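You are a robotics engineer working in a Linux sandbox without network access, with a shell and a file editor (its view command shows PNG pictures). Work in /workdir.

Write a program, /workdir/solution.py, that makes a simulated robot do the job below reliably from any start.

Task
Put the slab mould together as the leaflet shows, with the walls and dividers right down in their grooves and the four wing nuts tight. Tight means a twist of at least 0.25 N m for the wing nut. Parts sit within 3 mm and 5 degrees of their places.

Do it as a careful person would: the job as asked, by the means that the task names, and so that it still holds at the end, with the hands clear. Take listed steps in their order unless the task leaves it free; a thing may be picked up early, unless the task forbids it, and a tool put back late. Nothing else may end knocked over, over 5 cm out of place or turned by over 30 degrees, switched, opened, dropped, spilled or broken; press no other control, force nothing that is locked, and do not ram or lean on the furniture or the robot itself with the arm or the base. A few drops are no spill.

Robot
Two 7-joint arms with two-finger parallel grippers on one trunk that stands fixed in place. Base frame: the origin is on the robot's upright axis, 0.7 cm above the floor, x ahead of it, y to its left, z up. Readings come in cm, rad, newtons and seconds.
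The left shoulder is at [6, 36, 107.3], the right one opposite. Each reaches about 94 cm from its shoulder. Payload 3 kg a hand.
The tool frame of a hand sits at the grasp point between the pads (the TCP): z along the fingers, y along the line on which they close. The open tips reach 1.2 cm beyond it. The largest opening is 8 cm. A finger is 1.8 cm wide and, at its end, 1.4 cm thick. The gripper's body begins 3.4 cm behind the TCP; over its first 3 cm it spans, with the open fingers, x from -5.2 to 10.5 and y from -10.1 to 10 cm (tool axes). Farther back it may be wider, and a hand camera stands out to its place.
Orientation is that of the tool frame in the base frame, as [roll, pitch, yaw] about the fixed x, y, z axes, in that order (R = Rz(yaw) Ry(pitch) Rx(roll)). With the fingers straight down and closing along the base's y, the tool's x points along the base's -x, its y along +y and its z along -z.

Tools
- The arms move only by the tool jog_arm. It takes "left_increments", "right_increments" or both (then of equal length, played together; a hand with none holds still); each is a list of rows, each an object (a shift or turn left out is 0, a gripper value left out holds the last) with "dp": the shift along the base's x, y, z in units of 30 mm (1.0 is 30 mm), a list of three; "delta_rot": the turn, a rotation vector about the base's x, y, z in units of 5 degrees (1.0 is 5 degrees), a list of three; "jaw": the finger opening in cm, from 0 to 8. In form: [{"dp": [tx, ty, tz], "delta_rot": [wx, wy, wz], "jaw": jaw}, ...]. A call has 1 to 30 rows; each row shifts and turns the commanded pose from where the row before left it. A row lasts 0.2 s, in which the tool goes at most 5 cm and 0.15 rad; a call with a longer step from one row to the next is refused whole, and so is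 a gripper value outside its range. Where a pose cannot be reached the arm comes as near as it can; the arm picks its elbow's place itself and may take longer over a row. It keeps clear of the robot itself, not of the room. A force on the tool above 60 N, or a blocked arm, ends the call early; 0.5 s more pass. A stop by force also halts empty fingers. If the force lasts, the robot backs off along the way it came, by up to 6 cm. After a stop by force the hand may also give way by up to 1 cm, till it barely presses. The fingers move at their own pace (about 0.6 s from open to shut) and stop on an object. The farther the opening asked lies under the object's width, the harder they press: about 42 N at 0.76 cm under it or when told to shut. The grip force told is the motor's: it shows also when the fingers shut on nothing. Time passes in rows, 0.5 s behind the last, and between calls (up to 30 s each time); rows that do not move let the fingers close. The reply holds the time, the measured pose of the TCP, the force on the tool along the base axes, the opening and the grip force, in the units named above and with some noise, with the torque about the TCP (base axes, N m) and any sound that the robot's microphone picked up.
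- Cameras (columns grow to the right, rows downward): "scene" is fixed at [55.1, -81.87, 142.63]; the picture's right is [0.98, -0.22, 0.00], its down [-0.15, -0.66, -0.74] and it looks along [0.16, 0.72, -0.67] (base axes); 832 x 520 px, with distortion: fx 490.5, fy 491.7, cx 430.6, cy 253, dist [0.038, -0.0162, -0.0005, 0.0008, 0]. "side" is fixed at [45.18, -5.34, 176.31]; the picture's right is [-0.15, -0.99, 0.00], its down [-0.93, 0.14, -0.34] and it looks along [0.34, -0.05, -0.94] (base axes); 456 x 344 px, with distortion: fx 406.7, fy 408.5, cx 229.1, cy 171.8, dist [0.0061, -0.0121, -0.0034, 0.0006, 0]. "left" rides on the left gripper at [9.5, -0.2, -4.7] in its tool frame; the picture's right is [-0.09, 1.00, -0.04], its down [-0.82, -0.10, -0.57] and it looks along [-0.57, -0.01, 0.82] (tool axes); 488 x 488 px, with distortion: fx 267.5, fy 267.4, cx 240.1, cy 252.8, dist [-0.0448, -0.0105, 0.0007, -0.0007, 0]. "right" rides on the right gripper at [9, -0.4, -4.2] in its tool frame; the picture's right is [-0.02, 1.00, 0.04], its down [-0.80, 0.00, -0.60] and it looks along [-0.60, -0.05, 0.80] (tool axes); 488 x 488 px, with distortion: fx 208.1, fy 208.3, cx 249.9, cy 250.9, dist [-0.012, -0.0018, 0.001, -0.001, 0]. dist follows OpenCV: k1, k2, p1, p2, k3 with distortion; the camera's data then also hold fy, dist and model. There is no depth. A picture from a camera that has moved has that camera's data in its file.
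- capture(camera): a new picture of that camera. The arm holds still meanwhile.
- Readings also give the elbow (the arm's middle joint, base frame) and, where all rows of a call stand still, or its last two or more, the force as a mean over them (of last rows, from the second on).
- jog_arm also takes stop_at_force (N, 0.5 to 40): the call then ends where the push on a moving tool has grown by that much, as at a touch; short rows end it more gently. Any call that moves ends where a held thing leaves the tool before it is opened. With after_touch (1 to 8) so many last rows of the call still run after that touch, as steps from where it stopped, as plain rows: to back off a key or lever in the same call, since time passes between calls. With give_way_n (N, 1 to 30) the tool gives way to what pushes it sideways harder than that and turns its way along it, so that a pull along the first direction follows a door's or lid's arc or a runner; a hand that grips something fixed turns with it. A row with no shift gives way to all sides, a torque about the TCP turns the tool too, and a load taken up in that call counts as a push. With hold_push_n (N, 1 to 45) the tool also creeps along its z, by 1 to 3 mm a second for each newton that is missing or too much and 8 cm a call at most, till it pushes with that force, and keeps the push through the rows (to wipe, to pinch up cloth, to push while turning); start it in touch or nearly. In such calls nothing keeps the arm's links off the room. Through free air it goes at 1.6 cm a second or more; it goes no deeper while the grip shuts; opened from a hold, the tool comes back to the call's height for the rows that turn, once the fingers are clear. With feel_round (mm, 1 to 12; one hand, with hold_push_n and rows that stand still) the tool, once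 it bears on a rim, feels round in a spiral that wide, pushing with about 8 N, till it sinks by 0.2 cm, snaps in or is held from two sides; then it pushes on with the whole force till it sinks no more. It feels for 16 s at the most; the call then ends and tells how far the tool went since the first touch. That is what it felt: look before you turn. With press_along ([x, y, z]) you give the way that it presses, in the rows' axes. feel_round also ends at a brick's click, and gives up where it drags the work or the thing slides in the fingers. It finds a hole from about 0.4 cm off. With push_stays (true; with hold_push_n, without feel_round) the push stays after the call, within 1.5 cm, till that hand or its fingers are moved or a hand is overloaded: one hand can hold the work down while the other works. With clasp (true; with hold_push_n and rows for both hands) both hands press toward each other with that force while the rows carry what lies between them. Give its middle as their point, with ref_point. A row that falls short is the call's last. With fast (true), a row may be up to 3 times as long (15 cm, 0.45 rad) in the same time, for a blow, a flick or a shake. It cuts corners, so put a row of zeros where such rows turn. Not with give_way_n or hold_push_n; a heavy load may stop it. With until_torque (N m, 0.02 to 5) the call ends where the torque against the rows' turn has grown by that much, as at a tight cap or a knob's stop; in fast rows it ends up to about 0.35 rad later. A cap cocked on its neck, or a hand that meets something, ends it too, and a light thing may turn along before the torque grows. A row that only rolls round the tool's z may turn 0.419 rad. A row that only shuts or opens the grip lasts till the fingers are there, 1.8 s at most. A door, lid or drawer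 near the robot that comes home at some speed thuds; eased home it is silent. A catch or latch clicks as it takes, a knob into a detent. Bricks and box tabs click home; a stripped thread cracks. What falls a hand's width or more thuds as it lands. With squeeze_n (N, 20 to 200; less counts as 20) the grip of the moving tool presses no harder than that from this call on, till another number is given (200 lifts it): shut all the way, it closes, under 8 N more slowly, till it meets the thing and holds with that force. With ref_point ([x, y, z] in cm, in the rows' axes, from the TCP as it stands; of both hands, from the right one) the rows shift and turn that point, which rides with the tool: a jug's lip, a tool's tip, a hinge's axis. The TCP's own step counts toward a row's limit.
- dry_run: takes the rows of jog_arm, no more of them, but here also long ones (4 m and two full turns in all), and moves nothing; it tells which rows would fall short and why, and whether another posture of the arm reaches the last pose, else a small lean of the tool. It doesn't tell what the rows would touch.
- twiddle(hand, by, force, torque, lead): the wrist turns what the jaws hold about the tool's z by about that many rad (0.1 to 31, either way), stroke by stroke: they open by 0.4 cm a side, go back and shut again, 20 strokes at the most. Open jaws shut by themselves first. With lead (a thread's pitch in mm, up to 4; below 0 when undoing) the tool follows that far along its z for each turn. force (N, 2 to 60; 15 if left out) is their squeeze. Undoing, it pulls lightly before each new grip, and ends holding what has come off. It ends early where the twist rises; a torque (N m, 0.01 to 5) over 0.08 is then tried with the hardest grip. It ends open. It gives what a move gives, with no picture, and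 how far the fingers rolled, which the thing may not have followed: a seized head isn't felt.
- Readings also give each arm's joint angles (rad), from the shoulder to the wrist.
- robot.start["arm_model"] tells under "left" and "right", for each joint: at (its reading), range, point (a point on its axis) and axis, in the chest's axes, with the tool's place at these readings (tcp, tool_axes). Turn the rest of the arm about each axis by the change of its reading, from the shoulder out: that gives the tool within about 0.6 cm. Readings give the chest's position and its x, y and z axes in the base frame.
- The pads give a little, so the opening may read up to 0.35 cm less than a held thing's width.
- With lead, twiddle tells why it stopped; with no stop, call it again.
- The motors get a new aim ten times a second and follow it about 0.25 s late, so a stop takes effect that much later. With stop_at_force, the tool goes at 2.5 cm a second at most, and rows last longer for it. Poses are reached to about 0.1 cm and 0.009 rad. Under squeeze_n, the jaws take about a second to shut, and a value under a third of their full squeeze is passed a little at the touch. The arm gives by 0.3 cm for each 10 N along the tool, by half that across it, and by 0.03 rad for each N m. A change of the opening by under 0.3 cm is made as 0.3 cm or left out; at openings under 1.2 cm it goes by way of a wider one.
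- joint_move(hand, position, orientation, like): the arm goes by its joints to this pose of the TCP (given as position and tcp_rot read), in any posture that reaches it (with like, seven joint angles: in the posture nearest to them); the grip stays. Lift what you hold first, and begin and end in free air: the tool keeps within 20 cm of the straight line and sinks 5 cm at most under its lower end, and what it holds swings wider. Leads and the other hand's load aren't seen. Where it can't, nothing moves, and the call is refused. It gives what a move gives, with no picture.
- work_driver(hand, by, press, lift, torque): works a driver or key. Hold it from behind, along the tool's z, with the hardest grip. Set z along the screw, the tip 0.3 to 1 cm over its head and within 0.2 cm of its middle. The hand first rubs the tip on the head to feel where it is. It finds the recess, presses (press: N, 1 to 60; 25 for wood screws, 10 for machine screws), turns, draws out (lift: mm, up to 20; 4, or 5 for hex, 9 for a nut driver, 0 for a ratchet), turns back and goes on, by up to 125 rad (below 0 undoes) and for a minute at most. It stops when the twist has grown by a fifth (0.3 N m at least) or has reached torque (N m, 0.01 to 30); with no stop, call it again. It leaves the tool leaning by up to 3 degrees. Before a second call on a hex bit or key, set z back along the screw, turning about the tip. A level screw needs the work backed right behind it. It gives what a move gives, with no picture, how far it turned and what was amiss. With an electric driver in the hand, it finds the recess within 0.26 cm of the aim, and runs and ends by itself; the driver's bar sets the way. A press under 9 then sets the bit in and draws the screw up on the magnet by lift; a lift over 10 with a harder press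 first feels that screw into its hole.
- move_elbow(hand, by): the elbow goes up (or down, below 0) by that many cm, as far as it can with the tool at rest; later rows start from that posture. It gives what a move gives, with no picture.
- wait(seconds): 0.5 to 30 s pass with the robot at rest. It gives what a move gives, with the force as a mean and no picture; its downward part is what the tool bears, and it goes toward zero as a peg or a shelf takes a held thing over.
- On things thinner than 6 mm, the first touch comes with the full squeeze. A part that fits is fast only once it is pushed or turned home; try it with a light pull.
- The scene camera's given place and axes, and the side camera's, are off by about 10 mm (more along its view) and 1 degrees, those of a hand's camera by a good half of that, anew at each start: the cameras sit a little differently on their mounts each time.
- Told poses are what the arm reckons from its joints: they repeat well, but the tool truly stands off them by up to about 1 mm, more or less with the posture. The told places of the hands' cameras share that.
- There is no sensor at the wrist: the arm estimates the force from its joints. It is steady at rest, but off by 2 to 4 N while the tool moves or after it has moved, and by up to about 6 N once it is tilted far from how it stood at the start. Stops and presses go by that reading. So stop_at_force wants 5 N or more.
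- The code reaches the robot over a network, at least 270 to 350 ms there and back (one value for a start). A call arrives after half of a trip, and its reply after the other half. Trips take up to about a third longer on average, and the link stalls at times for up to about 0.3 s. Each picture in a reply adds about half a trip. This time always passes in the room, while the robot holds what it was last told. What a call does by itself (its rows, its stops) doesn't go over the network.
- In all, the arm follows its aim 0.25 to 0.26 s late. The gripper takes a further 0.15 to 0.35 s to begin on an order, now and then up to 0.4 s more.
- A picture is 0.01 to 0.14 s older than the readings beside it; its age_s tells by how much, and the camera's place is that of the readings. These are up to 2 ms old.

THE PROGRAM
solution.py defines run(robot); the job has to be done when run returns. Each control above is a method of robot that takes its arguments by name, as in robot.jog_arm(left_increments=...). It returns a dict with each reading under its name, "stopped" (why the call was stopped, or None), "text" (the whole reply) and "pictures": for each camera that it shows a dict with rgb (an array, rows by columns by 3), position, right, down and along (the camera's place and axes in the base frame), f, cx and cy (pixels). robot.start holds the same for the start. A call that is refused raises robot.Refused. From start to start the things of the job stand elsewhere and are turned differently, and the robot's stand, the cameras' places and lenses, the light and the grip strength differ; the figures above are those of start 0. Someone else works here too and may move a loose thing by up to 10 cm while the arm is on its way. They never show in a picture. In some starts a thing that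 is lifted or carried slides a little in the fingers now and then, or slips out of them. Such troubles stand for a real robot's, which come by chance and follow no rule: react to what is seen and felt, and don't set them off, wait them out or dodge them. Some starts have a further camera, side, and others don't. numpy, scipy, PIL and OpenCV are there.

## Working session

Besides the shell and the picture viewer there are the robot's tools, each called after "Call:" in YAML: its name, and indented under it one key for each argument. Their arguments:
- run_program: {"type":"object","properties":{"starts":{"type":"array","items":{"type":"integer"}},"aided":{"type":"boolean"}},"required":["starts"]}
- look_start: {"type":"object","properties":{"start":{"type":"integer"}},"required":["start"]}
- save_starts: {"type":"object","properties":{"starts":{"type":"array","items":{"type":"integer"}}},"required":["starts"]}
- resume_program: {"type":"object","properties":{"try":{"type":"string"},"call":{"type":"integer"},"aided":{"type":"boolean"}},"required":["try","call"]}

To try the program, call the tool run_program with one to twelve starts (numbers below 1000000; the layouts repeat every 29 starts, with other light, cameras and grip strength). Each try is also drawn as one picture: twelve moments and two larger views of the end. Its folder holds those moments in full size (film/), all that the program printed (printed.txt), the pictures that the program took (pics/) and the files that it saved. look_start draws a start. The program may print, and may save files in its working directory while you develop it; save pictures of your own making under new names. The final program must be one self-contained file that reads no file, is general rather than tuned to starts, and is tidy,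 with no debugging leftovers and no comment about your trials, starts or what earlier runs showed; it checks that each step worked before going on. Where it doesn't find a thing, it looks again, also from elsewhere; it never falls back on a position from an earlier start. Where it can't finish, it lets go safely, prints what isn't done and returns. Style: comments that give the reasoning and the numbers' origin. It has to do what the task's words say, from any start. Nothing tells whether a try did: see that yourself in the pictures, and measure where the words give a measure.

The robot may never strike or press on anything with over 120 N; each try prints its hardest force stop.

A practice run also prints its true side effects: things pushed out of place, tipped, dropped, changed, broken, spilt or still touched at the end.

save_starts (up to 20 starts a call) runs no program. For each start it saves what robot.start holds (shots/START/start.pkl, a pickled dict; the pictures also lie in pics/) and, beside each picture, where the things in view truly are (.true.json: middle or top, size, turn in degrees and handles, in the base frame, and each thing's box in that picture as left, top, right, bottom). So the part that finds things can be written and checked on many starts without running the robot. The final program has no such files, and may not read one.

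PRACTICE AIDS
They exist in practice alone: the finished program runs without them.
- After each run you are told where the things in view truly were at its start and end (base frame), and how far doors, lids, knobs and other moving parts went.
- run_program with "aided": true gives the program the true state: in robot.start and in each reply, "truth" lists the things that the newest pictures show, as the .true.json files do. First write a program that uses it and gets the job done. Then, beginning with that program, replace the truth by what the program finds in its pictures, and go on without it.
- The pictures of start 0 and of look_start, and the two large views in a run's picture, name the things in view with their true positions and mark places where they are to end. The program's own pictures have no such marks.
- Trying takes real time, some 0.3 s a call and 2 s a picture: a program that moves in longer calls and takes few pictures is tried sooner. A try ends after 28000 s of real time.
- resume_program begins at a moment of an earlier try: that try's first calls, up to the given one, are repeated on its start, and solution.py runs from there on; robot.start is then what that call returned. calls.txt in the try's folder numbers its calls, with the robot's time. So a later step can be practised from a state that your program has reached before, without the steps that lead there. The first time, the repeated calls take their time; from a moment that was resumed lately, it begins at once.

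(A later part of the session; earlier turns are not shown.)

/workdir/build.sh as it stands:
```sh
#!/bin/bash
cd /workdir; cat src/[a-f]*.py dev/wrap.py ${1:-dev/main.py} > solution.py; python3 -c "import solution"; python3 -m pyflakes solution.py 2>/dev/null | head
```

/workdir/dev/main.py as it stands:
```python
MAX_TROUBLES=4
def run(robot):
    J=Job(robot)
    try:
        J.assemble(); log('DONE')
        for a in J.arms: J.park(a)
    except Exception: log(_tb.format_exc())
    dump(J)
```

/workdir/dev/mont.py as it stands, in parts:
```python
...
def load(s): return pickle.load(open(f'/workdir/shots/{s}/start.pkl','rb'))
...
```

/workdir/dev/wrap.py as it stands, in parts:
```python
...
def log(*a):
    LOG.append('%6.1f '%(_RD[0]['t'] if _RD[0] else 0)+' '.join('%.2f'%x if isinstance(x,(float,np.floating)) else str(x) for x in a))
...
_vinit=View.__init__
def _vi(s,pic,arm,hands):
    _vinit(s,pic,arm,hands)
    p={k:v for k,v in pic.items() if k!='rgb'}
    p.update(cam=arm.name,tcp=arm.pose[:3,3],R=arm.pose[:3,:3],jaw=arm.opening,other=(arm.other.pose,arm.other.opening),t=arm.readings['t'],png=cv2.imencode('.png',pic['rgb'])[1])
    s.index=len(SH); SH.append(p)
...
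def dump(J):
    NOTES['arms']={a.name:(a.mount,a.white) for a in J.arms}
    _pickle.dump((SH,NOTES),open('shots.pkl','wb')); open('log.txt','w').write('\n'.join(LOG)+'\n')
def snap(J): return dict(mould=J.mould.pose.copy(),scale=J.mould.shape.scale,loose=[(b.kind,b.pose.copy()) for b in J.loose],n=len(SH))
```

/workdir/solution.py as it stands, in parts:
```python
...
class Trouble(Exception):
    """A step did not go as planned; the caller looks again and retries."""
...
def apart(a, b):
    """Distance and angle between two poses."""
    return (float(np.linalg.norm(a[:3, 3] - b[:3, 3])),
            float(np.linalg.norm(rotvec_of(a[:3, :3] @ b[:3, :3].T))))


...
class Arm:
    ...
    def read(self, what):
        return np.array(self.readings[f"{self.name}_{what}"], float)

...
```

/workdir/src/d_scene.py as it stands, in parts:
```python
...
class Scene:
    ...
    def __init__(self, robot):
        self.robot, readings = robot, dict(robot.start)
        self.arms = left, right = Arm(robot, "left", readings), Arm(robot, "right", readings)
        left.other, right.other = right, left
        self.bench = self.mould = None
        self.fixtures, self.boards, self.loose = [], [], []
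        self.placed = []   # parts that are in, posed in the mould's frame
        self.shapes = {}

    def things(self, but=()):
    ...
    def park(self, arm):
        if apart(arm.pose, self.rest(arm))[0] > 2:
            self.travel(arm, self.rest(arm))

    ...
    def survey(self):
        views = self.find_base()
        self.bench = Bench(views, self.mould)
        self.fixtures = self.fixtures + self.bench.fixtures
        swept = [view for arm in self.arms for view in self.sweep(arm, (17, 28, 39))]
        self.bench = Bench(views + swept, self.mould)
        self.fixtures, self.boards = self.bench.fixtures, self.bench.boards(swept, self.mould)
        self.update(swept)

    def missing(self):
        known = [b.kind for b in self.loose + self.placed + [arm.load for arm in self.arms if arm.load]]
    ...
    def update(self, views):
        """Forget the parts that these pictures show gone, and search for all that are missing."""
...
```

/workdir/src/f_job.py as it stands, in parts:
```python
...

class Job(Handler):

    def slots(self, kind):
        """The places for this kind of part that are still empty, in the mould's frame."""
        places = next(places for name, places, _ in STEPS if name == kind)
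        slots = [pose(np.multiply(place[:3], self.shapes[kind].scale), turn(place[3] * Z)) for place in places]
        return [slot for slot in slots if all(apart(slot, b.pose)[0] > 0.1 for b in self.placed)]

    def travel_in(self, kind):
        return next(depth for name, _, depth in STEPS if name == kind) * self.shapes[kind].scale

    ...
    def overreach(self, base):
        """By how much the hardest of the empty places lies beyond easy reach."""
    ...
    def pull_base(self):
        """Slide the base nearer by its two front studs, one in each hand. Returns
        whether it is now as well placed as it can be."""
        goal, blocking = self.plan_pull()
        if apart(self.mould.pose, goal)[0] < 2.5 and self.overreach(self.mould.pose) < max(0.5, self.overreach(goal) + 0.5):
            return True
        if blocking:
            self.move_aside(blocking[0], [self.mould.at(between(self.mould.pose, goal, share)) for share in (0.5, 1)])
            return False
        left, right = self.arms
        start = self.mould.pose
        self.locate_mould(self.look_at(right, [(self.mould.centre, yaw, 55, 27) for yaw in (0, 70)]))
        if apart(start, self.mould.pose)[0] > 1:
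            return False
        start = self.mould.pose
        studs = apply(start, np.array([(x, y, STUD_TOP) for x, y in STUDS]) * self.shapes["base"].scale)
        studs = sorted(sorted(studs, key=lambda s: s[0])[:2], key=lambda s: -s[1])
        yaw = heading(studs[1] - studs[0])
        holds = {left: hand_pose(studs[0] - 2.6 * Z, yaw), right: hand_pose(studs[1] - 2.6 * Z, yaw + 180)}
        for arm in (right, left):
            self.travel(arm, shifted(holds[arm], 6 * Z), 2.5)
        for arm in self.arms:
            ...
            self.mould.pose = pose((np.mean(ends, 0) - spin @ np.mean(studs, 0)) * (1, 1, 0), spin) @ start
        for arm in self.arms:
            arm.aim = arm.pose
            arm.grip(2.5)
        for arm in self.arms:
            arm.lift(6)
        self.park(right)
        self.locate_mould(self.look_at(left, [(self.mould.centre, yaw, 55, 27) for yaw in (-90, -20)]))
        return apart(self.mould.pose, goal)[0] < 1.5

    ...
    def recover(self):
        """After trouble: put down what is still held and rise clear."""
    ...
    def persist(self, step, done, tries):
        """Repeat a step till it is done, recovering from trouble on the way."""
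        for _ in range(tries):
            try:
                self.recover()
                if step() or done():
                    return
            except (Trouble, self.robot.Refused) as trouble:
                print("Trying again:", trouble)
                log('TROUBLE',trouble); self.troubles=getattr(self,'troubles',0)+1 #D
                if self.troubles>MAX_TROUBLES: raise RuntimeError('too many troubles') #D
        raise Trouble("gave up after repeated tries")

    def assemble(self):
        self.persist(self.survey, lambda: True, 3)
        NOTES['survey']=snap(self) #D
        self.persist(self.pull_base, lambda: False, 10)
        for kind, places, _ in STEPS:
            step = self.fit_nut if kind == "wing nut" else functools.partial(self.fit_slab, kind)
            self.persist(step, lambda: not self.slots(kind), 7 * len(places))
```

Call:
run_program:
  starts: [1,14,16,6]

```text
start 1: the program crashed; ended at 0 s after 0 calls; force stops 0; side effects: none; picture: runs/012_start1/film.png
truly, at the start (base frame, cm): slab mould base middle [73.9, -12.9, 79.2], turned 0.0 degrees; long mould wall middle [76.7, 29.0, 78.1], turned 173.0 degrees; short mould wall middle [81.1, 18.5, 78.1], turned 173.0 degrees; long white divider middle [70.3, -29.8, 77.8], turned 179.0 degrees; short blue divider middle [68.6, -38.6, 77.8], turned -173.0 degrees; clamp bar middle [70.0, -45.4, 76.1], turned 179.0 degrees; long mould wall middle [76.2, 24.3, 78.1], turned 173.0 degrees; short mould wall middle [80.6, 13.8, 78.1], turned -7.0 degrees; long white divider middle [68.1, -33.9, 77.8], turned 164.0 degrees; short blue divider middle [70.1, -41.7, 77.8], turned 179.0 degrees; clamp bar middle [70.0, -49.6, 76.1], turned 179.0 degrees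; wing nut middle [68.8, 19.1, 76.5], turned 9.0 degrees; wing nut middle [68.7, 13.6, 76.5], turned 156.0 degrees; wing nut middle [62.1, 19.1, 76.2], turned -25.0 degrees; wing nut middle [62.4, 14.9, 76.5], turned -179.0 degrees; wall board middle [75.8, 21.5, 75.8], turned -97.0 degrees
truly, at the end (base frame, cm): slab mould base middle [73.9, -12.9, 79.2], turned 0.0 degrees; long mould wall middle [76.7, 29.0, 78.1], turned 173.0 degrees; short mould wall middle [81.1, 18.5, 78.1], turned 173.0 degrees; long white divider middle [70.3, -29.8, 77.8], turned 179.0 degrees; short blue divider middle [68.6, -38.6, 77.8], turned -173.0 degrees; clamp bar middle [70.0, -45.4, 76.1], turned 179.0 degrees; long mould wall middle [76.2, 24.3, 78.1], turned 173.0 degrees; short mould wall middle [80.6, 13.8, 78.1], turned -7.0 degrees; long white divider middle [68.1, -33.9, 77.8], turned 164.0 degrees; short blue divider middle [70.1, -41.7, 77.8], turned 179.0 degrees; clamp bar middle [70.0, -49.6, 76.1], turned 179.0 degrees; wing nut middle [68.8, 19.1, 76.5], turned 9.0 degrees; wing nut middle [68.7, 13.6, 76.5], turned 156.0 degrees; wing nut middle [62.1, 19.1, 76.2], turned -25.0 degrees; wing nut middle [62.4, 14.9, 76.5], turned -179.0 degrees; wall board middle [75.8, 21.5, 75.8], turned -97.0 degrees
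Traceback (most recent call last):
  File "solution.py", line 1827, in run
    J=Job(robot)
  File "solution.py", line 1000, in __init__
    self.arms = left, right = Arm(robot, "left", readings), Arm(robot, "right", readings)
                              ~~~^^^^^^^^^^^^^^^^^^^^^^^^^
  File "solution.py", line 827, in __init__
    self.camera = View(robot.start["pictures"][name], self, [])
                  ~~~~^^^^^^^^^^^^^^^^^^^^^^^^^^^^^^^^^^^^^^^^^
  File "solution.py", line 1810, in _vi
    p.update(cam=arm.name,tcp=arm.pose[:3,3],R=arm.pose[:3,:3],jaw=arm.opening,other=(arm.other.pose,arm.other.opening),t=arm.readings['t'],png=cv2.imencode('.png',pic['rgb'])[1])
                                                                                      ^^^^^^^^^
AttributeError: 'Arm' object has no attribute 'other'

start 14: the program crashed; ended at 0 s after 0 calls; force stops 0; side effects: none; picture: runs/012_start14/film.png
truly, at the start (base frame, cm): slab mould base middle [75.7, 5.1, 78.7], turned -79.0 degrees; long mould wall middle [74.4, 42.0, 77.6], turned -175.0 degrees; short mould wall middle [81.0, 32.3, 77.6], turned -175.0 degrees; long white divider middle [77.9, -17.3, 77.2], turned 177.0 degrees; short blue divider middle [76.1, -27.2, 77.2], turned -179.0 degrees; clamp bar middle [78.5, -33.2, 75.5], turned -4.0 degrees; long mould wall middle [74.8, 37.1, 77.6], turned -175.0 degrees; short mould wall middle [82.8, 27.6, 77.6], turned 5.0 degrees; long white divider middle [77.7, -21.4, 77.2], turned 177.0 degrees; short blue divider middle [77.4, -29.5, 77.2], turned 177.0 degrees; clamp bar middle [75.4, -38.0, 75.5], turned 180.0 degrees; wing nut middle [68.6, 32.2, 75.9], turned -44.0 degrees; wing nut middle [69.5, 22.7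, 74.8], turned 155.0 degrees; wing nut middle [58.8, 32.3, 74.8], turned 108.0 degrees; wing nut middle [66.2, 25.8, 75.6], turned 90.0 degrees; wall board middle [75.0, 34.2, 75.1], turned -85.0 degrees
truly, at the end (base frame, cm): slab mould base middle [75.7, 5.1, 78.7], turned -79.0 degrees; long mould wall middle [74.4, 42.0, 77.6], turned -175.0 degrees; short mould wall middle [81.0, 32.3, 77.6], turned -175.0 degrees; long white divider middle [77.9, -17.3, 77.2], turned 177.0 degrees; short blue divider middle [76.1, -27.2, 77.2], turned -179.0 degrees; clamp bar middle [78.5, -33.2, 75.5], turned -4.0 degrees; long mould wall middle [74.8, 37.1, 77.6], turned -175.0 degrees; short mould wall middle [82.8, 27.6, 77.6], turned 5.0 degrees; long white divider middle [77.7, -21.4, 77.2], turned 177.0 degrees; short blue divider middle [77.4, -29.5, 77.2], turned 177.0 degrees; clamp bar middle [75.4, -38.0, 75.5], turned 180.0 degrees; wing nut middle [68.6, 32.2, 75.9], turned -44.0 degrees; wing nut middle [69.5, 22.7, 74.8], turned 155.0 degrees; wing nut middle [58.8, 32.3, 74.8], turned 108.0 degrees; wing nut middle [66.2, 25.8, 75.6], turned 90.0 degrees; wall board middle [75.0, 34.2, 75.1], turned -85.0 degrees
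Traceback (most recent call last):
  File "solution.py", line 1827, in run
    J=Job(robot)
  File "solution.py", line 1000, in __init__
    self.arms = left, right = Arm(robot, "left", readings), Arm(robot, "right", readings)
                              ~~~^^^^^^^^^^^^^^^^^^^^^^^^^
  File "solution.py", line 827, in __init__
    self.camera = View(robot.start["pictures"][name], self, [])
                  ~~~~^^^^^^^^^^^^^^^^^^^^^^^^^^^^^^^^^^^^^^^^^
  File "solution.py", line 1810, in _vi
    p.update(cam=arm.name,tcp=arm.pose[:3,3],R=arm.pose[:3,:3],jaw=arm.opening,other=(arm.other.pose,arm.other.opening),t=arm.readings['t'],png=cv2.imencode('.png',pic['rgb'])[1])
                                                                                      ^^^^^^^^^
AttributeError: 'Arm' object has no attribute 'other'

start 16: the program crashed; ended at 0 s after 0 calls; force stops 0; side effects: none; picture: runs/012_start16/film.png
truly, at the start (base frame, cm): slab mould base middle [73.0, -9.1, 77.7], turned 78.0 degrees; long mould wall middle [75.6, 28.8, 76.6], turned -172.0 degrees; short mould wall middle [82.8, 19.6, 76.6], turned -172.0 degrees; long white divider middle [71.8, -28.8, 76.2], turned 160.0 degrees; short blue divider middle [67.8, -38.4, 76.2], turned 160.0 degrees; clamp bar middle [66.0, -44.8, 74.5], turned -17.0 degrees; long mould wall middle [76.3, 24.0, 76.6], turned -172.0 degrees; short mould wall middle [83.4, 14.9, 76.6], turned 8.0 degrees; long white divider middle [70.2, -34.5, 76.2], turned -6.0 degrees; short blue divider middle [67.1, -40.6, 76.2], turned 156.0 degrees; clamp bar middle [64.5, -50.3, 74.5], turned 162.0 degrees; wing nut middle [70.1, 19.3, 74.9], turned -83.0 degrees; wing nut middle [67.7, 10.6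, 74.6], turned 121.0 degrees; wing nut middle [67.3, 15.1, 74.9], turned 13.0 degrees; wing nut middle [60.0, 13.7, 73.8], turned 177.0 degrees; wall board middle [76.7, 21.2, 74.2], turned -82.0 degrees
truly, at the end (base frame, cm): slab mould base middle [73.0, -9.1, 77.7], turned 78.0 degrees; long mould wall middle [75.6, 28.8, 76.6], turned -172.0 degrees; short mould wall middle [82.8, 19.6, 76.6], turned -172.0 degrees; long white divider middle [71.8, -28.8, 76.2], turned 160.0 degrees; short blue divider middle [67.8, -38.4, 76.2], turned 160.0 degrees; clamp bar middle [66.0, -44.8, 74.5], turned -17.0 degrees; long mould wall middle [76.3, 24.0, 76.6], turned -172.0 degrees; short mould wall middle [83.4, 14.9, 76.6], turned 8.0 degrees; long white divider middle [70.2, -34.5, 76.2], turned -6.0 degrees; short blue divider middle [67.1, -40.6, 76.2], turned 156.0 degrees; clamp bar middle [64.5, -50.3, 74.5], turned 162.0 degrees; wing nut middle [70.1, 19.3, 74.9], turned -83.0 degrees; wing nut middle [67.7, 10.6, 74.6], turned 121.0 degrees; wing nut middle [67.3, 15.1, 74.9], turned 13.0 degrees; wing nut middle [60.0, 13.7, 73.8], turned 177.0 degrees; wall board middle [76.7, 21.2, 74.2], turned -82.0 degrees
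Traceback (most recent call last):
  File "solution.py", line 1827, in run
    J=Job(robot)
  File "solution.py", line 1000, in __init__
    self.arms = left, right = Arm(robot, "left", readings), Arm(robot, "right", readings)
                              ~~~^^^^^^^^^^^^^^^^^^^^^^^^^
  File "solution.py", line 827, in __init__
    self.camera = View(robot.start["pictures"][name], self, [])
                  ~~~~^^^^^^^^^^^^^^^^^^^^^^^^^^^^^^^^^^^^^^^^^
  File "solution.py", line 1810, in _vi
    p.update(cam=arm.name,tcp=arm.pose[:3,3],R=arm.pose[:3,:3],jaw=arm.opening,other=(arm.other.pose,arm.other.opening),t=arm.readings['t'],png=cv2.imencode('.png',pic['rgb'])[1])
                                                                                      ^^^^^^^^^
AttributeError: 'Arm' object has no attribute 'other'

start 6: the program crashed; ended at 0 s after 0 calls; force stops 0; side effects: none; picture: runs/012_start6/film.png
truly, at the start (base frame, cm): slab mould base middle [77.1, -1.5, 77.9], turned -75.0 degrees; long mould wall middle [71.1, 34.4, 76.8], turned -168.0 degrees; short mould wall middle [78.9, 25.8, 76.8], turned -168.0 degrees; long white divider middle [76.1, -22.6, 76.4], turned -162.0 degrees; short blue divider middle [77.8, -29.2, 76.4], turned 16.0 degrees; clamp bar middle [81.1, -37.8, 74.7], turned -162.0 degrees; long mould wall middle [72.1, 29.7, 76.8], turned -168.0 degrees; short mould wall middle [79.9, 21.1, 76.8], turned 12.0 degrees; long white divider middle [77.4, -26.5, 76.4], turned -162.0 degrees; short blue divider middle [80.9, -35.2, 76.4], turned -162.0 degrees; clamp bar middle [85.7, -41.7, 74.7], turned -171.0 degrees; wing nut middle [66.8, 20.8, 75.1], turned -6.0 degrees; wing nut middle [67.9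, 15.6, 74.8], turned 85.0 degrees; wing nut middle [57.2, 24.7, 74.2], turned 127.0 degrees; wing nut middle [61.9, 20.7, 74.8], turned 107.0 degrees; wall board middle [72.7, 26.9, 74.4], turned -78.0 degrees
truly, at the end (base frame, cm): slab mould base middle [77.1, -1.5, 77.9], turned -75.0 degrees; long mould wall middle [71.1, 34.4, 76.8], turned -168.0 degrees; short mould wall middle [78.9, 25.8, 76.8], turned -168.0 degrees; long white divider middle [76.1, -22.6, 76.4], turned -162.0 degrees; short blue divider middle [77.8, -29.2, 76.4], turned 16.0 degrees; clamp bar middle [81.1, -37.8, 74.7], turned -162.0 degrees; long mould wall middle [72.1, 29.7, 76.8], turned -168.0 degrees; short mould wall middle [79.9, 21.1, 76.8], turned 12.0 degrees; long white divider middle [77.4, -26.5, 76.4], turned -162.0 degrees; short blue divider middle [80.9, -35.2, 76.4], turned -162.0 degrees; clamp bar middle [85.7, -41.7, 74.7], turned -171.0 degrees; wing nut middle [66.8, 20.8, 75.1], turned -6.0 degrees; wing nut middle [67.9, 15.6, 74.8], turned 85.0 degrees; wing nut middle [57.2, 24.7, 74.2], turned 127.0 degrees; wing nut middle [61.9, 20.7, 74.8], turned 107.0 degrees; wall board middle [72.7, 26.9, 74.4], turned -78.0 degrees
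Traceback (most recent call last):
  File "solution.py", line 1827, in run
    J=Job(robot)
  File "solution.py", line 1000, in __init__
    self.arms = left, right = Arm(robot, "left", readings), Arm(robot, "right", readings)
                              ~~~^^^^^^^^^^^^^^^^^^^^^^^^^
  File "solution.py", line 827, in __init__
    self.camera = View(robot.start["pictures"][name], self, [])
                  ~~~~^^^^^^^^^^^^^^^^^^^^^^^^^^^^^^^^^^^^^^^^^
  File "solution.py", line 1810, in _vi
    p.update(cam=arm.name,tcp=arm.pose[:3,3],R=arm.pose[:3,:3],jaw=arm.opening,other=(arm.other.pose,arm.other.opening),t=arm.readings['t'],png=cv2.imencode('.png',pic['rgb'])[1])
                                                                                      ^^^^^^^^^
AttributeError: 'Arm' object has no attribute 'other'
```

```bash
cd /workdir && python3 - <<'E'
s=open('dev/wrap.py').read()
s=s.replace("    _vinit(s,pic,arm,hands)\n","    _vinit(s,pic,arm,hands)\n    if not hands: return\n")
s+='''
CALLS=[0]
class Counting:
    def __init__(s,r): s._r=r; s.start=r.start; s.Refused=r.Refused
    def __getattr__(s,n):
        f=getattr(s._r,n)
        def g(*a,**k):
            CALLS[0]+=1
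            return f(*a,**k)
        return g
def enc(o):
    if isinstance(o,(Shape,Body,Bench,Grid)): return ('@',type(o).__name__,enc(o.__dict__))
    if isinstance(o,dict): return {k:enc(v) for k,v in o.items()}
    if isinstance(o,list): return [enc(v) for v in o]
    return o
def dec(o):
    if isinstance(o,tuple) and len(o)==3 and isinstance(o[0],str) and o[0]=='@':
        c={'Shape':Shape,'Body':Body,'Bench':Bench,'Grid':Grid}[o[1]]; x=c.__new__(c); x.__dict__=dec(o[2]); return x
    if isinstance(o,dict): return {k:dec(v) for k,v in o.items()}
    if isinstance(o,list): return [dec(v) for v in o]
    return o
def checkpoint(J,tag):
    import zlib
    st=enc({k:v for k,v in J.__dict__.items() if k not in ('robot','arms','duties','troubles')})
    st['_arms']=[enc({k:v for k,v in a.__dict__.items() if k in ('mount','white','load','load_width','load_origin')}) for a in J.arms]
    st['_readings']={k:v for k,v in J.arms[0].readings.items() if k not in ('pictures','text')}
    st['_cams']=[{k:v for k,v in a.camera.__dict__.items() if k in ('told','focal','middle','distortion')} for a in J.arms]
    NOTES.setdefault('cp',{})[CALLS[0]]=zlib.compress(_pickle.dumps(st)); log('CHECKPOINT',CALLS[0],tag,'cpu %.0f'%_time.process_time())
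def restore(robot,blob):
    import zlib
    st=dec(_pickle.loads(zlib.decompress(blob)))
    start=dict(st.pop('_readings')); start.update({k:v for k,v in robot.start.items() if k.startswith(('left_','right_')) or k=='t'})
    start['pictures']={n:dict(rgb=np.zeros((488,488,3),'uint8'),right=X,down=Y,along=Z,position=X,f=1,cx=1,cy=1) for n in ('left','right')}
    robot.start=start; J=Job(robot)
    for a,d,c in zip(J.arms,st.pop('_arms'),st.pop('_cams')): a.__dict__.update(d); a.camera.__dict__.update(c)
    J.__dict__.update(st); return J
'''
open('dev/wrap.py','w').write(s)
s=open('src/f_job.py').read()
s=s.replace("""            try:
                self.recover()
""","""            try:
                checkpoint(self,getattr(step,'__name__',getattr(step,'args',''))) #D
                self.recover()
""")
s=s.replace("""        self.persist(self.survey, lambda: True, 3)
        NOTES['survey']=snap(self) #D
        self.persist(self.pull_base, lambda: False, 10)
""","""        self.persist(self.survey, lambda: self.surveyed, 3)
        self.persist(self.pull_base, lambda: self.base_in_reach, 10)
""")
s=s.replace("""        for _ in range(tries):
            try:
                checkpoint""","""        for _ in range(tries):
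            if done():
                return
            try:
                checkpoint""")
s=s.replace("""                if step() or done():
                    return
""","""                step()
""")
s=s.replace("""        raise Trouble("gave up after repeated tries")""","""        if not done():
            raise Trouble("gave up after repeated tries")""")
s=s.replace('''one in each hand. Returns
        whether it is now as well placed as it can be."""''','''one in each hand."""''')
s=s.replace("""self.overreach(goal) + 0.5):
            return True""","""self.overreach(goal) + 0.5):
            self.base_in_reach = True
            return""")
s=s.replace("""for share in (0.5, 1)])
            return False""","""for share in (0.5, 1)])
            return""").replace("""[0] > 1:
            return False""","""[0] > 1:
            return""").replace("        return apart(self.mould.pose, goal)[0] < 1.5","        self.base_in_reach = apart(self.mould.pose, goal)[0] < 1.5")
s=s.replace("class Job(Handler):\n","class Job(Handler):\n    base_in_reach = False\n")
open('src/f_job.py','w').write(s)
s=open('src/d_scene.py').read()
s=s.replace("        self.shapes = {}\n","        self.shapes, self.surveyed = {}, False\n").replace("        self.update(swept)\n","        self.update(swept)\n        self.surveyed = True\n")
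open('src/d_scene.py','w').write(s)
open('dev/main.py','w').write('''MAX_TROUBLES=4
def run(robot):
    robot=Counting(robot)
    try:
        J=restore(robot,BLOB) if 'BLOB' in globals() else Job(robot)
        if 'BLOB' in globals(): CALLS[0]=CALL0
        if 'experiment' in globals(): experiment(J)
        else:
            J.assemble(); log('DONE')
            for a in J.arms: J.park(a)
    except Exception: log(_tb.format_exc())
    dump(J)
''')
open('resume.sh','w').write('''#!/bin/bash
# resume.sh RUN CALL [experiment.py]
cd /workdir; ./build.sh; python3 - <<E
import pickle
N=pickle.load(open('runs/$1/shots.pkl','rb'))[1]
open('solution.py','a').write('\\nCALL0=$2\\nBLOB='+repr(N['cp'][$2])+'\\n')
E
[ -n "$3" ] && cat $3 >> solution.py; python3 -c "import solution"; ls -la solution.py
''')
E
chmod +x resume.sh; ./build.sh; python3 - <<'E'
import pickle,runpy
g=runpy.run_path('/workdir/solution.py')
class R:
    start=pickle.load(open('/workdir/shots/1/start.pkl','rb'))
    class Refused(Exception): pass
    def jog_arm(s,**k): raise RuntimeError('stop')
import os; os.chdir('/tmp')
g['run'](R()); print(open('log.txt').read()[-600:])
E
```

```text
-rw-r--r-- 1 agent agent 94443 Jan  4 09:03 solution.py  File "<stdin>", line 96
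    open('resume.sh','w').write('''#!/bin/bash
                                ^
SyntaxError: unterminated triple-quoted string literal (detected at line 101)
bash: unexpected EOF while looking for matching `''
```

```bash
cd /workdir && python3 - <<'EOF'
s=open('dev/wrap.py').read()
s=s.replace("    _vinit(s,pic,arm,hands)\n","    _vinit(s,pic,arm,hands)\n    if not hands: return\n")
s+='''
CALLS=[0]
class Counting:
    def __init__(s,r): s._r=r; s.start=r.start; s.Refused=r.Refused
    def __getattr__(s,n):
        f=getattr(s._r,n)
        def g(*a,**k):
            CALLS[0]+=1
            return f(*a,**k)
        return g
def enc(o):
    if isinstance(o,(Shape,Body,Bench,Grid)): return ('@',type(o).__name__,enc(o.__dict__))
    if isinstance(o,dict): return {k:enc(v) for k,v in o.items()}
    if isinstance(o,list): return [enc(v) for v in o]
    return o
def dec(o):
    if isinstance(o,tuple) and len(o)==3 and isinstance(o[0],str) and o[0]=='@':
        c={'Shape':Shape,'Body':Body,'Bench':Bench,'Grid':Grid}[o[1]]; x=c.__new__(c); x.__dict__=dec(o[2]); return x
    if isinstance(o,dict): return {k:dec(v) for k,v in o.items()}
    if isinstance(o,list): return [dec(v) for v in o]
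    return o
def checkpoint(J,tag):
    import zlib
    st=enc({k:v for k,v in J.__dict__.items() if k not in ('robot','arms','duties','troubles')})
    st['_arms']=[enc({k:v for k,v in a.__dict__.items() if k in ('mount','white','load','load_width','load_origin')}) for a in J.arms]
    st['_readings']={k:v for k,v in J.arms[0].readings.items() if k not in ('pictures','text')}
    st['_cams']=[{k:v for k,v in a.camera.__dict__.items() if k in ('told','focal','middle','distortion')} for a in J.arms]
    NOTES.setdefault('cp',{})[CALLS[0]]=zlib.compress(_pickle.dumps(st)); log('CHECKPOINT',CALLS[0],tag,'cpu %.0f'%_time.process_time())
def restore(robot,blob):
    import zlib
    st=dec(_pickle.loads(zlib.decompress(blob)))
    start=dict(st.pop('_readings')); start.update({k:v for k,v in robot.start.items() if k.startswith(('left_','right_')) or k=='t'})
    start['pictures']={n:dict(rgb=np.zeros((488,488,3),'uint8'),right=X,down=Y,along=Z,position=X,f=1,cx=1,cy=1) for n in ('left','right')}
    robot.start=start; J=Job(robot)
    for a,d,c in zip(J.arms,st.pop('_arms'),st.pop('_cams')): a.__dict__.update(d); a.camera.__dict__.update(c)
    J.__dict__.update(st); return J
'''
open('dev/wrap.py','w').write(s)
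s=open('src/f_job.py').read()
s=s.replace("""            try:
                self.recover()
""","""            try:
                checkpoint(self,getattr(step,'__name__',getattr(step,'args',''))) #D
                self.recover()
""")
s=s.replace("""        self.persist(self.survey, lambda: True, 3)
        NOTES['survey']=snap(self) #D
        self.persist(self.pull_base, lambda: False, 10)
""","""        self.persist(self.survey, lambda: self.surveyed, 3)
        self.persist(self.pull_base, lambda: self.base_in_reach, 10)
""")
s=s.replace("""        for _ in range(tries):
            try:
                checkpoint""","""        for _ in range(tries):
            if done():
                return
            try:
                checkpoint""")
s=s.replace("""                if step() or done():
                    return
""","""                step()
""")
s=s.replace("""        raise Trouble("gave up after repeated tries")""","""        if not done():
            raise Trouble("gave up after repeated tries")""")
s=s.replace('''one in each hand. Returns
        whether it is now as well placed as it can be."""''','''one in each hand."""''')
s=s.replace("""self.overreach(goal) + 0.5):
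            return True""","""self.overreach(goal) + 0.5):
            self.base_in_reach = True
            return""")
s=s.replace("""for share in (0.5, 1)])
            return False""","""for share in (0.5, 1)])
            return""").replace("""[0] > 1:
            return False""","""[0] > 1:
            return""").replace("        return apart(self.mould.pose, goal)[0] < 1.5","        self.base_in_reach = apart(self.mould.pose, goal)[0] < 1.5")
s=s.replace("class Job(Handler):\n","class Job(Handler):\n    base_in_reach = False\n")
open('src/f_job.py','w').write(s)
s=open('src/d_scene.py').read()
s=s.replace("        self.shapes = {}\n","        self.shapes, self.surveyed = {}, False\n").replace("        self.update(swept)\n","        self.update(swept)\n        self.surveyed = True\n")
open('src/d_scene.py','w').write(s)
open('dev/main.py','w').write('''MAX_TROUBLES=4
def run(robot):
    robot=Counting(robot)
    try:
        J=restore(robot,BLOB) if 'BLOB' in globals() else Job(robot)
        if 'BLOB' in globals(): CALLS[0]=CALL0
        if 'experiment' in globals(): experiment(J)
        else:
            J.assemble(); log('DONE')
            for a in J.arms: J.park(a)
    except Exception: log(_tb.format_exc())
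    dump(J)
''')
open('resume.sh','w').write('''#!/bin/bash
# resume.sh RUN CALL [experiment.py]
cd /workdir; ./build.sh; python3 - <<E
import pickle
N=pickle.load(open('runs/$1/shots.pkl','rb'))[1]
open('solution.py','a').write('\\nCALL0=$2\\nBLOB='+repr(N['cp'][$2])+'\\n')
E
[ -n "$3" ] && cat $3 >> solution.py; python3 -c "import solution"; ls -la solution.py
''')
EOF
chmod +x resume.sh; ./build.sh; cat > dev/smoke.py <<'EOF'
import pickle,runpy
g=runpy.run_path('/workdir/solution.py')
class R:
    start=pickle.load(open('/workdir/shots/1/start.pkl','rb'))
    class Refused(Exception): pass
    def jog_arm(s,**k): raise RuntimeError('stop')
import os; os.chdir('/tmp')
g['run'](R()); print(open('log.txt').read()[-300:])
EOF
python3 dev/smoke.py
```

```text
ot.jog_arm(**{self.name + "_increments": rows}, **options)
  File "/workdir/solution.py", line 1838, in g
    return f(*a,**k)
  File "/workdir/dev/smoke.py", line 6, in jog_arm
    def jog_arm(s,**k): raise RuntimeError('stop')
                        ^^^^^^^^^^^^^^^^^^^^^^^^^^
RuntimeError: stop
```

Call:
run_program:
  starts: [1,16]

```text
start 1: the program ran to its end; ended at 950 s after 454 calls; force stops 0; side effects: slab side0 is still touched; picture: runs/013_start1/film.png
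truly, at the start (base frame, cm): slab mould base middle [73.9, -12.9, 79.2], turned 0.0 degrees; long mould wall middle [76.7, 29.0, 78.1], turned 173.0 degrees; short mould wall middle [81.1, 18.5, 78.1], turned 173.0 degrees; long white divider middle [70.3, -29.8, 77.8], turned 179.0 degrees; short blue divider middle [68.6, -38.6, 77.8], turned -173.0 degrees; clamp bar middle [70.0, -45.4, 76.1], turned 179.0 degrees; long mould wall middle [76.2, 24.3, 78.1], turned 173.0 degrees; short mould wall middle [80.6, 13.8, 78.1], turned -7.0 degrees; long white divider middle [68.1, -33.9, 77.8], turned 164.0 degrees; short blue divider middle [70.1, -41.7, 77.8], turned 179.0 degrees; clamp bar middle [70.0, -49.6, 76.1], turned 179.0 degrees; wing nut middle [68.8, 19.1, 76.5], turned 9.0 degrees; wing nut middle [68.7, 13.6, 76.5], turned 156.0 degrees; wing nut middle [62.1, 19.1, 76.2], turned -25.0 degrees; wing nut middle [62.4, 14.9, 76.5], turned -179.0 degrees; wall board middle [75.8, 21.5, 75.8], turned -97.0 degrees
truly, at the end (base frame, cm): slab mould base middle [65.0, -3.0, 79.2], turned 0.0 degrees; long mould wall middle [76.8, 27.2, 77.7], turned 173.0 degrees; short mould wall middle [81.1, 18.5, 78.1], turned 173.0 degrees; long white divider middle [70.3, -29.8, 77.8], turned 179.0 degrees; short blue divider middle [68.6, -38.6, 77.8], turned -173.0 degrees; clamp bar middle [70.0, -45.4, 76.1], turned 179.0 degrees; long mould wall middle [76.3, 24.0, 78.2], turned 173.0 degrees; short mould wall middle [80.6, 13.9, 78.1], turned -7.0 degrees; long white divider middle [68.1, -33.9, 77.8], turned 164.0 degrees; short blue divider middle [70.1, -41.7, 77.8], turned 179.0 degrees; clamp bar middle [70.0, -49.6, 76.1], turned 179.0 degrees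; wing nut middle [68.8, 19.2, 76.5], turned 9.0 degrees; wing nut middle [68.7, 13.6, 76.5], turned 156.0 degrees; wing nut middle [62.0, 19.2, 76.2], turned -24.0 degrees; wing nut middle [62.4, 15.0, 76.5], turned -178.0 degrees; wall board middle [75.8, 21.6, 75.8], turned -97.0 degrees
Trying again: the long wall does not go in
Trying again: the long wall does not go in
Trying again: the long wall does not go in
Trying again: found no way to move the long wall
Trying again: the fingers met something above the long wall

start 16: the program ran to its end; ended at 1079 s after 510 calls; force stops 0; side effects: slab long0 is still touched; picture: runs/013_start16/film.png
truly, at the start (base frame, cm): slab mould base middle [73.0, -9.1, 77.7], turned 78.0 degrees; long mould wall middle [75.6, 28.8, 76.6], turned -172.0 degrees; short mould wall middle [82.8, 19.6, 76.6], turned -172.0 degrees; long white divider middle [71.8, -28.8, 76.2], turned 160.0 degrees; short blue divider middle [67.8, -38.4, 76.2], turned 160.0 degrees; clamp bar middle [66.0, -44.8, 74.5], turned -17.0 degrees; long mould wall middle [76.3, 24.0, 76.6], turned -172.0 degrees; short mould wall middle [83.4, 14.9, 76.6], turned 8.0 degrees; long white divider middle [70.2, -34.5, 76.2], turned -6.0 degrees; short blue divider middle [67.1, -40.6, 76.2], turned 156.0 degrees; clamp bar middle [64.5, -50.3, 74.5], turned 162.0 degrees; wing nut middle [70.1, 19.3, 74.9], turned -83.0 degrees; wing nut middle [67.7, 10.6, 74.6], turned 121.0 degrees; wing nut middle [67.3, 15.1, 74.9], turned 13.0 degrees; wing nut middle [60.0, 13.7, 73.8], turned 177.0 degrees; wall board middle [76.7, 21.2, 74.2], turned -82.0 degrees
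truly, at the end (base frame, cm): slab mould base middle [62.0, -7.0, 77.7], turned 78.0 degrees; long mould wall middle [54.2, -5.3, 77.4], turned -102.0 degrees; short mould wall middle [64.4, 3.6, 77.4], turned 168.0 degrees; long white divider middle [64.5, -7.6, 84.0], turned 78.0 degrees; short blue divider middle [67.8, -38.4, 76.2], turned 160.0 degrees; clamp bar middle [66.0, -44.8, 74.5], turned -17.0 degrees; long mould wall middle [69.8, -8.7, 77.4], turned 78.0 degrees; short mould wall middle [59.8, -17.6, 77.4], turned -12.0 degrees; long white divider middle [70.2, -34.5, 76.2], turned -6.0 degrees; short blue divider middle [67.1, -40.6, 76.2], turned 156.0 degrees; clamp bar middle [64.5, -50.3, 74.5], turned 162.0 degrees; wing nut middle [70.1, 19.5, 74.9], turned -82.0 degrees; wing nut middle [68.0, 10.9, 74.5], turned 118.0 degrees; wing nut middle [67.3, 15.3, 74.9], turned 13.0 degrees; wing nut middle [60.0, 13.7, 73.8], turned 177.0 degrees; wall board middle [76.6, 21.5, 74.2], turned -81.0 degrees
Trying again: the left hand did not arrive: stopped in row 18 (left hand): the arm was blocked; the commanded pose is now the measured one
Trying again: the left hand did not arrive: stopped in row 19 (left hand): the arm was blocked; the commanded pose is now the measured one
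Trying again: can't make out the short wall in the hand
Trying again: can't make out the short wall in the hand
Trying again: the white divider does not go in
```

```bash
cd /workdir; grep -v "found\|^.\{7\}mould\|update" runs/013_start16/log.txt | cut -c1-200 | head -130
```

```text
   0.0 CHECKPOINT 0 survey cpu 0
 130.0 CHECKPOINT 55 pull_base cpu 16
 130.0 pull [73.   -9.05] -> [62.   -7.05] spin 0.00 cost 0.34 beyond -1.52 inside 10.24 []
 180.2 pulled None [array([ 2. , -0.3, -5.5]), array([ 0.2,  0.6, -0.1])]
 203.2 CHECKPOINT 75 ('long wall',) cpu 19
 203.2 plans [(0, np.float64(2.3)), (1, np.float64(1.7)), (0, np.float64(2.3)), (1, np.float64(1.7))]
 218.5 slab fit [-0.02 -0.   -0.03] 0.78
 218.5 plans [(0, np.float64(2.3)), (1, np.float64(1.7)), (0, np.float64(2.3)), (1, np.float64(1.7))]
 218.5 pick left long wall [75.6 28.9 78. ] y-172 tilt0 off [0.  0.  1.5] open 2.56 cost 3.33
 225.1   STOP left stopped in row 18 (left hand): the arm was blocked; the commanded pose is now the measured one [-0.5  1.6 -0.6] 
 225.1 TROUBLE the left hand did not arrive: stopped in row 18 (left hand): the arm was blocked; the commanded pose is now the measured one
 225.1 CHECKPOINT 82 ('long wall',) cpu 21
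 225.1 plans [(0, np.float64(2.3)), (1, np.float64(1.7)), (0, np.float64(2.3)), (1, np.float64(1.7))]
 243.1 slab fit [-0.01  0.   -0.04] 0.82
 243.1 plans [(0, np.float64(2.3)), (1, np.float64(1.7)), (0, np.float64(2.3)), (1, np.float64(1.7))]
 243.1 pick left long wall [75.6 28.9 77.9] y-172 tilt0 off [0.  0.  1.5] open 2.56 cost 3.33
 250.0   STOP left stopped in row 19 (left hand): the arm was blocked; the commanded pose is now the measured one [ 0.6  1.8 -0.4] 
 250.0 TROUBLE the left hand did not arrive: stopped in row 19 (left hand): the arm was blocked; the commanded pose is now the measured one
 250.0 CHECKPOINT 89 ('long wall',) cpu 24
 250.0 plans [(0, np.float64(2.3)), (1, np.float64(1.7)), (0, np.float64(2.3)), (1, np.float64(1.7))]
 267.7 slab fit [-0.02 -0.    0.02] 0.79
 267.7 plans [(0, np.float64(2.3)), (1, np.float64(1.7)), (0, np.float64(2.3)), (1, np.float64(1.7))]
 267.7 pick left long wall [75.6 28.9 77.9] y-172 tilt0 off [0.  0.  1.5] open 2.56 cost 3.33
 278.2   there 1.00 opening 2.55
 283.1   left -0.04 grip 1.17 span 1.16 dz -0.02 [-1.5  1.5  2.5]
 289.6 vantages 9 ['[ 51.2 -22.4  90.6] y80 tilt44', '[ 62.9 -20.3  90.6] y120 tilt44']
 299.5    part edges 0.80
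 299.5    in hand [0.2  0.09 0.21] [-0.34  0.31  0.21] views [39, 40]
 299.5   hover error [0.15 0.16 2.18] [-0.14  0.14 -0.13]
 307.1    part edges 0.80
 307.1    in hand [-0.06 -0.    0.03] [-0.36  0.27 -0.27] views [41, 42]
 307.1   hover error [-0.09 -0.02 -0.01] [-0.22  0.06 -0.43]
 313.5   STOP left stopped in row 7 (left hand): the force on the tool changed by as much as was asked; the commanded pose now lies on the row's line [0.2 1.8 1.2] 
 313.5    part edges 0.75
 313.5    in hand [ 0.18  0.01 -0.03] [ 0.69 -0.15 -0.16] views [43]
 313.5   down to 0.00 left 0.53 ends [0.13 0.04] [0.2 1.8 1.2]
 321.6    part edges 0.79
 321.6   SEATED long wall [-0.04  0.05 -0.05] [-0.01  0.04 -0.14]
 321.6 CHECKPOINT 122 ('long wall',) cpu 30
 321.6 plans [(0, np.float64(2.4))]
 337.2 slab fit [-0.05 -0.01 -0.01] 0.83
 337.2 plans [(0, np.float64(2.4))]
 337.2 pick left long wall [76.3 24.1 77.9] y8 tilt0 off [0.  0.  1.5] open 2.56 cost 2.36
 347.4   there 1.00 opening 2.60
 352.3   left 0.07 grip 1.17 span 1.16 dz -0.02 [0.2 1.6 0.4]
 364.5 vantages 7 ['[ 61.1 -23.8  90.7] y60 tilt44', '[ 72.8 -25.8  90.7] y100 tilt44']
 373.5    part edges 0.74
 373.5    in hand [-0.01 -0.01  0.21] [-0.18 -0.9  -0.02] views [50, 51]
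 373.5   hover error [-0.02  0.01  2.28] [-0.14 -1.02  0.42]
 382.2    part edges 0.73
 382.2    in hand [-0.   -0.02 -0.  ] [-0.15 -0.27  0.03] views [52, 53]
 382.2   hover error [ 0.04 -0.01  0.04] [ 0.16 -0.2  -0.09]
 386.4   STOP left stopped in row 6 (left hand): the force on the tool changed by as much as was asked; the commanded pose now lies on the row's line [0.7 2.5 1. ] 
 386.4    part edges 0.72
 386.4    in hand [-0.11 -0.04 -0.12] [ 0.04  0.44 -0.48] views [54]
 386.4   down to 0.00 left 0.52 ends [0.   0.02] [0.7 2.5 1. ]
 394.6    part edges 0.74
 394.6   SEATED long wall [-0.02  0.02 -0.04] [-0.59 -0.04  0.03]
 394.6 CHECKPOINT 155 ('short wall',) cpu 35
 394.6 plans [(0, np.float64(2.6)), (1, np.float64(2.6)), (0, np.float64(2.3)), (1, np.float64(2.3))]
 410.7 slab fit [-0.05 -0.02  0.03] 0.73
 410.7 plans [(0, np.float64(2.6)), (1, np.float64(2.6)), (0, np.float64(2.4)), (1, np.float64(2.4))]
 410.7 pick left short wall [81.6 19.5 78. ] y-172 tilt0 off [ 1.2 -0.   1.5] open 2.56 cost 4.18
 420.9   there 0.90 opening 2.55
 425.8   left -0.06 grip 1.17 span 1.16 dz 0.02 [ 0.3 -0.4 -0.1]
 430.6 vantages 8 ['[ 61.3 -13.6  95.4] y80 tilt44', '[ 73.  -11.5  95.4] y120 tilt44']
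 438.1    part edges 0.80
 438.1    in hand [-0.04  0.02  0.22] [ 1.29  0.46 -0.29] views [61, 62]
 438.1   hover error [-0.06  0.11  2.2 ] [ 1.49  0.35 -0.03]
 444.7    part edges 0.73
 444.7    in hand [0.02 0.03 0.01] [ 0.3  -0.24  0.09] views [63, 64]
 444.7   hover error [-0.01  0.05  0.04] [ 0.07 -0.29  0.04]
 450.8    part edges 0.66
 450.8    in hand [ 0.05 -0.04 -0.05] [-0.47 -0.31  0.02] views [65]
 450.8   down to 4.49 left 0.07 ends [4.38 4.52] [ 0.5 -0.2 -1. ]
 456.6   STOP left stopped in row 20 (left hand): the force on the tool changed by as much as was asked; the commanded pose now lies on the row's lin [0.3 2.1 0.8] 
 456.6    part edges 0.68
 456.6    in hand [ 0.07 -0.04 -0.22] [-0.44  0.05  0.53] views [66]
 456.6   down to 0.00 left 0.51 ends [-0.11 -0.12] [0.3 2.1 0.8]
 464.4    part edges 0.83
 464.4   SEATED short wall [-0.07 -0.04 -0.02] [ 1.33  0.66 -0.17]
 464.4 CHECKPOINT 189 ('short wall',) cpu 39
 464.4 plans [(0, np.float64(2.6))]
 482.4 slab fit [0.06 0.04 0.04] 0.77
 482.4 plans [(0, np.float64(2.6))]
 482.4 pick left short wall [83.4 14.9 78. ] y-172 tilt10 off [0.  0.  1.5] open 2.56 cost 2.65
 489.6   there 0.80 opening 2.60
 494.5   left -0.02 grip 1.17 span 1.16 dz 0.01 [-1.2  2.7  0.1]
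 506.0 vantages 12 ['[ 62.8 -34.8  95.4] y100 tilt44', '[ 72.6 -28.5 101.5] y140 tilt30']
 516.0    part edges 0.70
 516.0    in hand [-0.02 -0.05  0.19] [-0.19  0.12 -0.17] views [73, 74]
 516.0   hover error [-0.04 -0.03  2.2 ] [ 0.01  0.04 -0.37]
 523.6    part edges 0.74
 523.6    in hand [ 0.15 -0.18  0.1 ] [ 0.42  0.09 -0.12] views [75, 76]
 523.6   hover error [ 0.14 -0.09  0.1 ] [ 0.43  0.13 -0.05]
 529.8    part edges 0.65
 529.8    in hand [ 1.22  0.13 -0.11] [0.02 0.33 0.29] views [77]
 529.8   down to 4.49 left 0.09 ends [4.46 4.4 ] [-1.8 -0.8  0.3]
 535.2   STOP left stopped in row 19 (left hand): the force on the tool changed by as much as was asked; the commanded pose now lies on the row's lin [ 1.7 -1.6 -1. ] 
 535.2    part edges 0.71
 535.2    in hand [ 0.18  0.24 -0.18] [ 0.68  0.21 -0.14] views [78]
 535.2   down to 0.00 left 0.92 ends [0.33 0.3 ] [ 1.7 -1.6 -1. ]
 542.3    part edges 0.64
 542.3    in hand [-0.69  0.01 -0.02] [0.5  0.24 0.44] views [79, 80]
 542.3   hover error [-0.6   0.02  0.98] [0.63 0.37 0.76]
 549.5    part edges 0.70
 549.5    in hand [ 0.63  0.06 -0.02] [ 0.75 -0.49 -0.07] views [81, 82]
 549.5   hover error [ 0.64  0.06 -0.03] [ 0.48 -0.52 -0.28]
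 557.6    part edges 0.73
 557.6    in hand [ 0.01 -0.1   0.05] [ 0.49 -0.26  0.15] views [83, 84]
 557.6   hover error [ 0.04 -0.09  0.06] [0.69 0.02 0.18]
 564.7    part edges 0.72
 564.7    in hand [ 0.04  0.05 -0.02] [ 0.1   0.29 -0.05] views [85, 86]
 564.7   hover error [ 0.03  0.04 -0.04] [ 0.11  0.31 -0.35]
 569.6    part edges 0.62
 569.6    in hand [ 1.21  0.04 -0.09] [0.13 0.29 0.05] views [87]
 569.6   down to 4.49 left 0.03 ends [4.48 4.34] [ 0.5 -0.3 -0.7]
 574.3   STOP left stopped in row 16 (left hand): the force on the tool changed by as much as was asked; the commanded pose now lies on the row's lin [ 0.3 -3.3 -0.8] 
 574.3    part edges 0.70
 574.3    in hand [ 0.72  0.13 -0.13] [0.23 0.64 0.49] views [88]
 574.3   down to 0.00 left 1.93 ends [1.48 1.3 ] [ 0.3 -3.3 -0.8]
 581.3    part edges 0.75
 581.3    in hand [-0.08  0.03  0.  ] [0.07 0.43 0.12] views [89, 90]
 581.3   hover error [-0.21  0.01  0.93] [0.29 0.46 0.2 ]
 589.7    part edges 0.76
 589.7    in hand [ 0.05 -0.   -0.02] [-0.24 -0.49 -0.35] views [91, 92]
 589.7   hover error [ 0.1  -0.01  0.03] [-0.46 -0.43 -0.2 ]
 595.8    part edges 0.61
 595.8    in hand [ 1.08  0.12 -0.08] [-0.33  0.39  0.38] views [93]
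 595.8   down to 4.49 left -0.02 ends [4.42 4.35] [-0.9  1.1  0.3]
```

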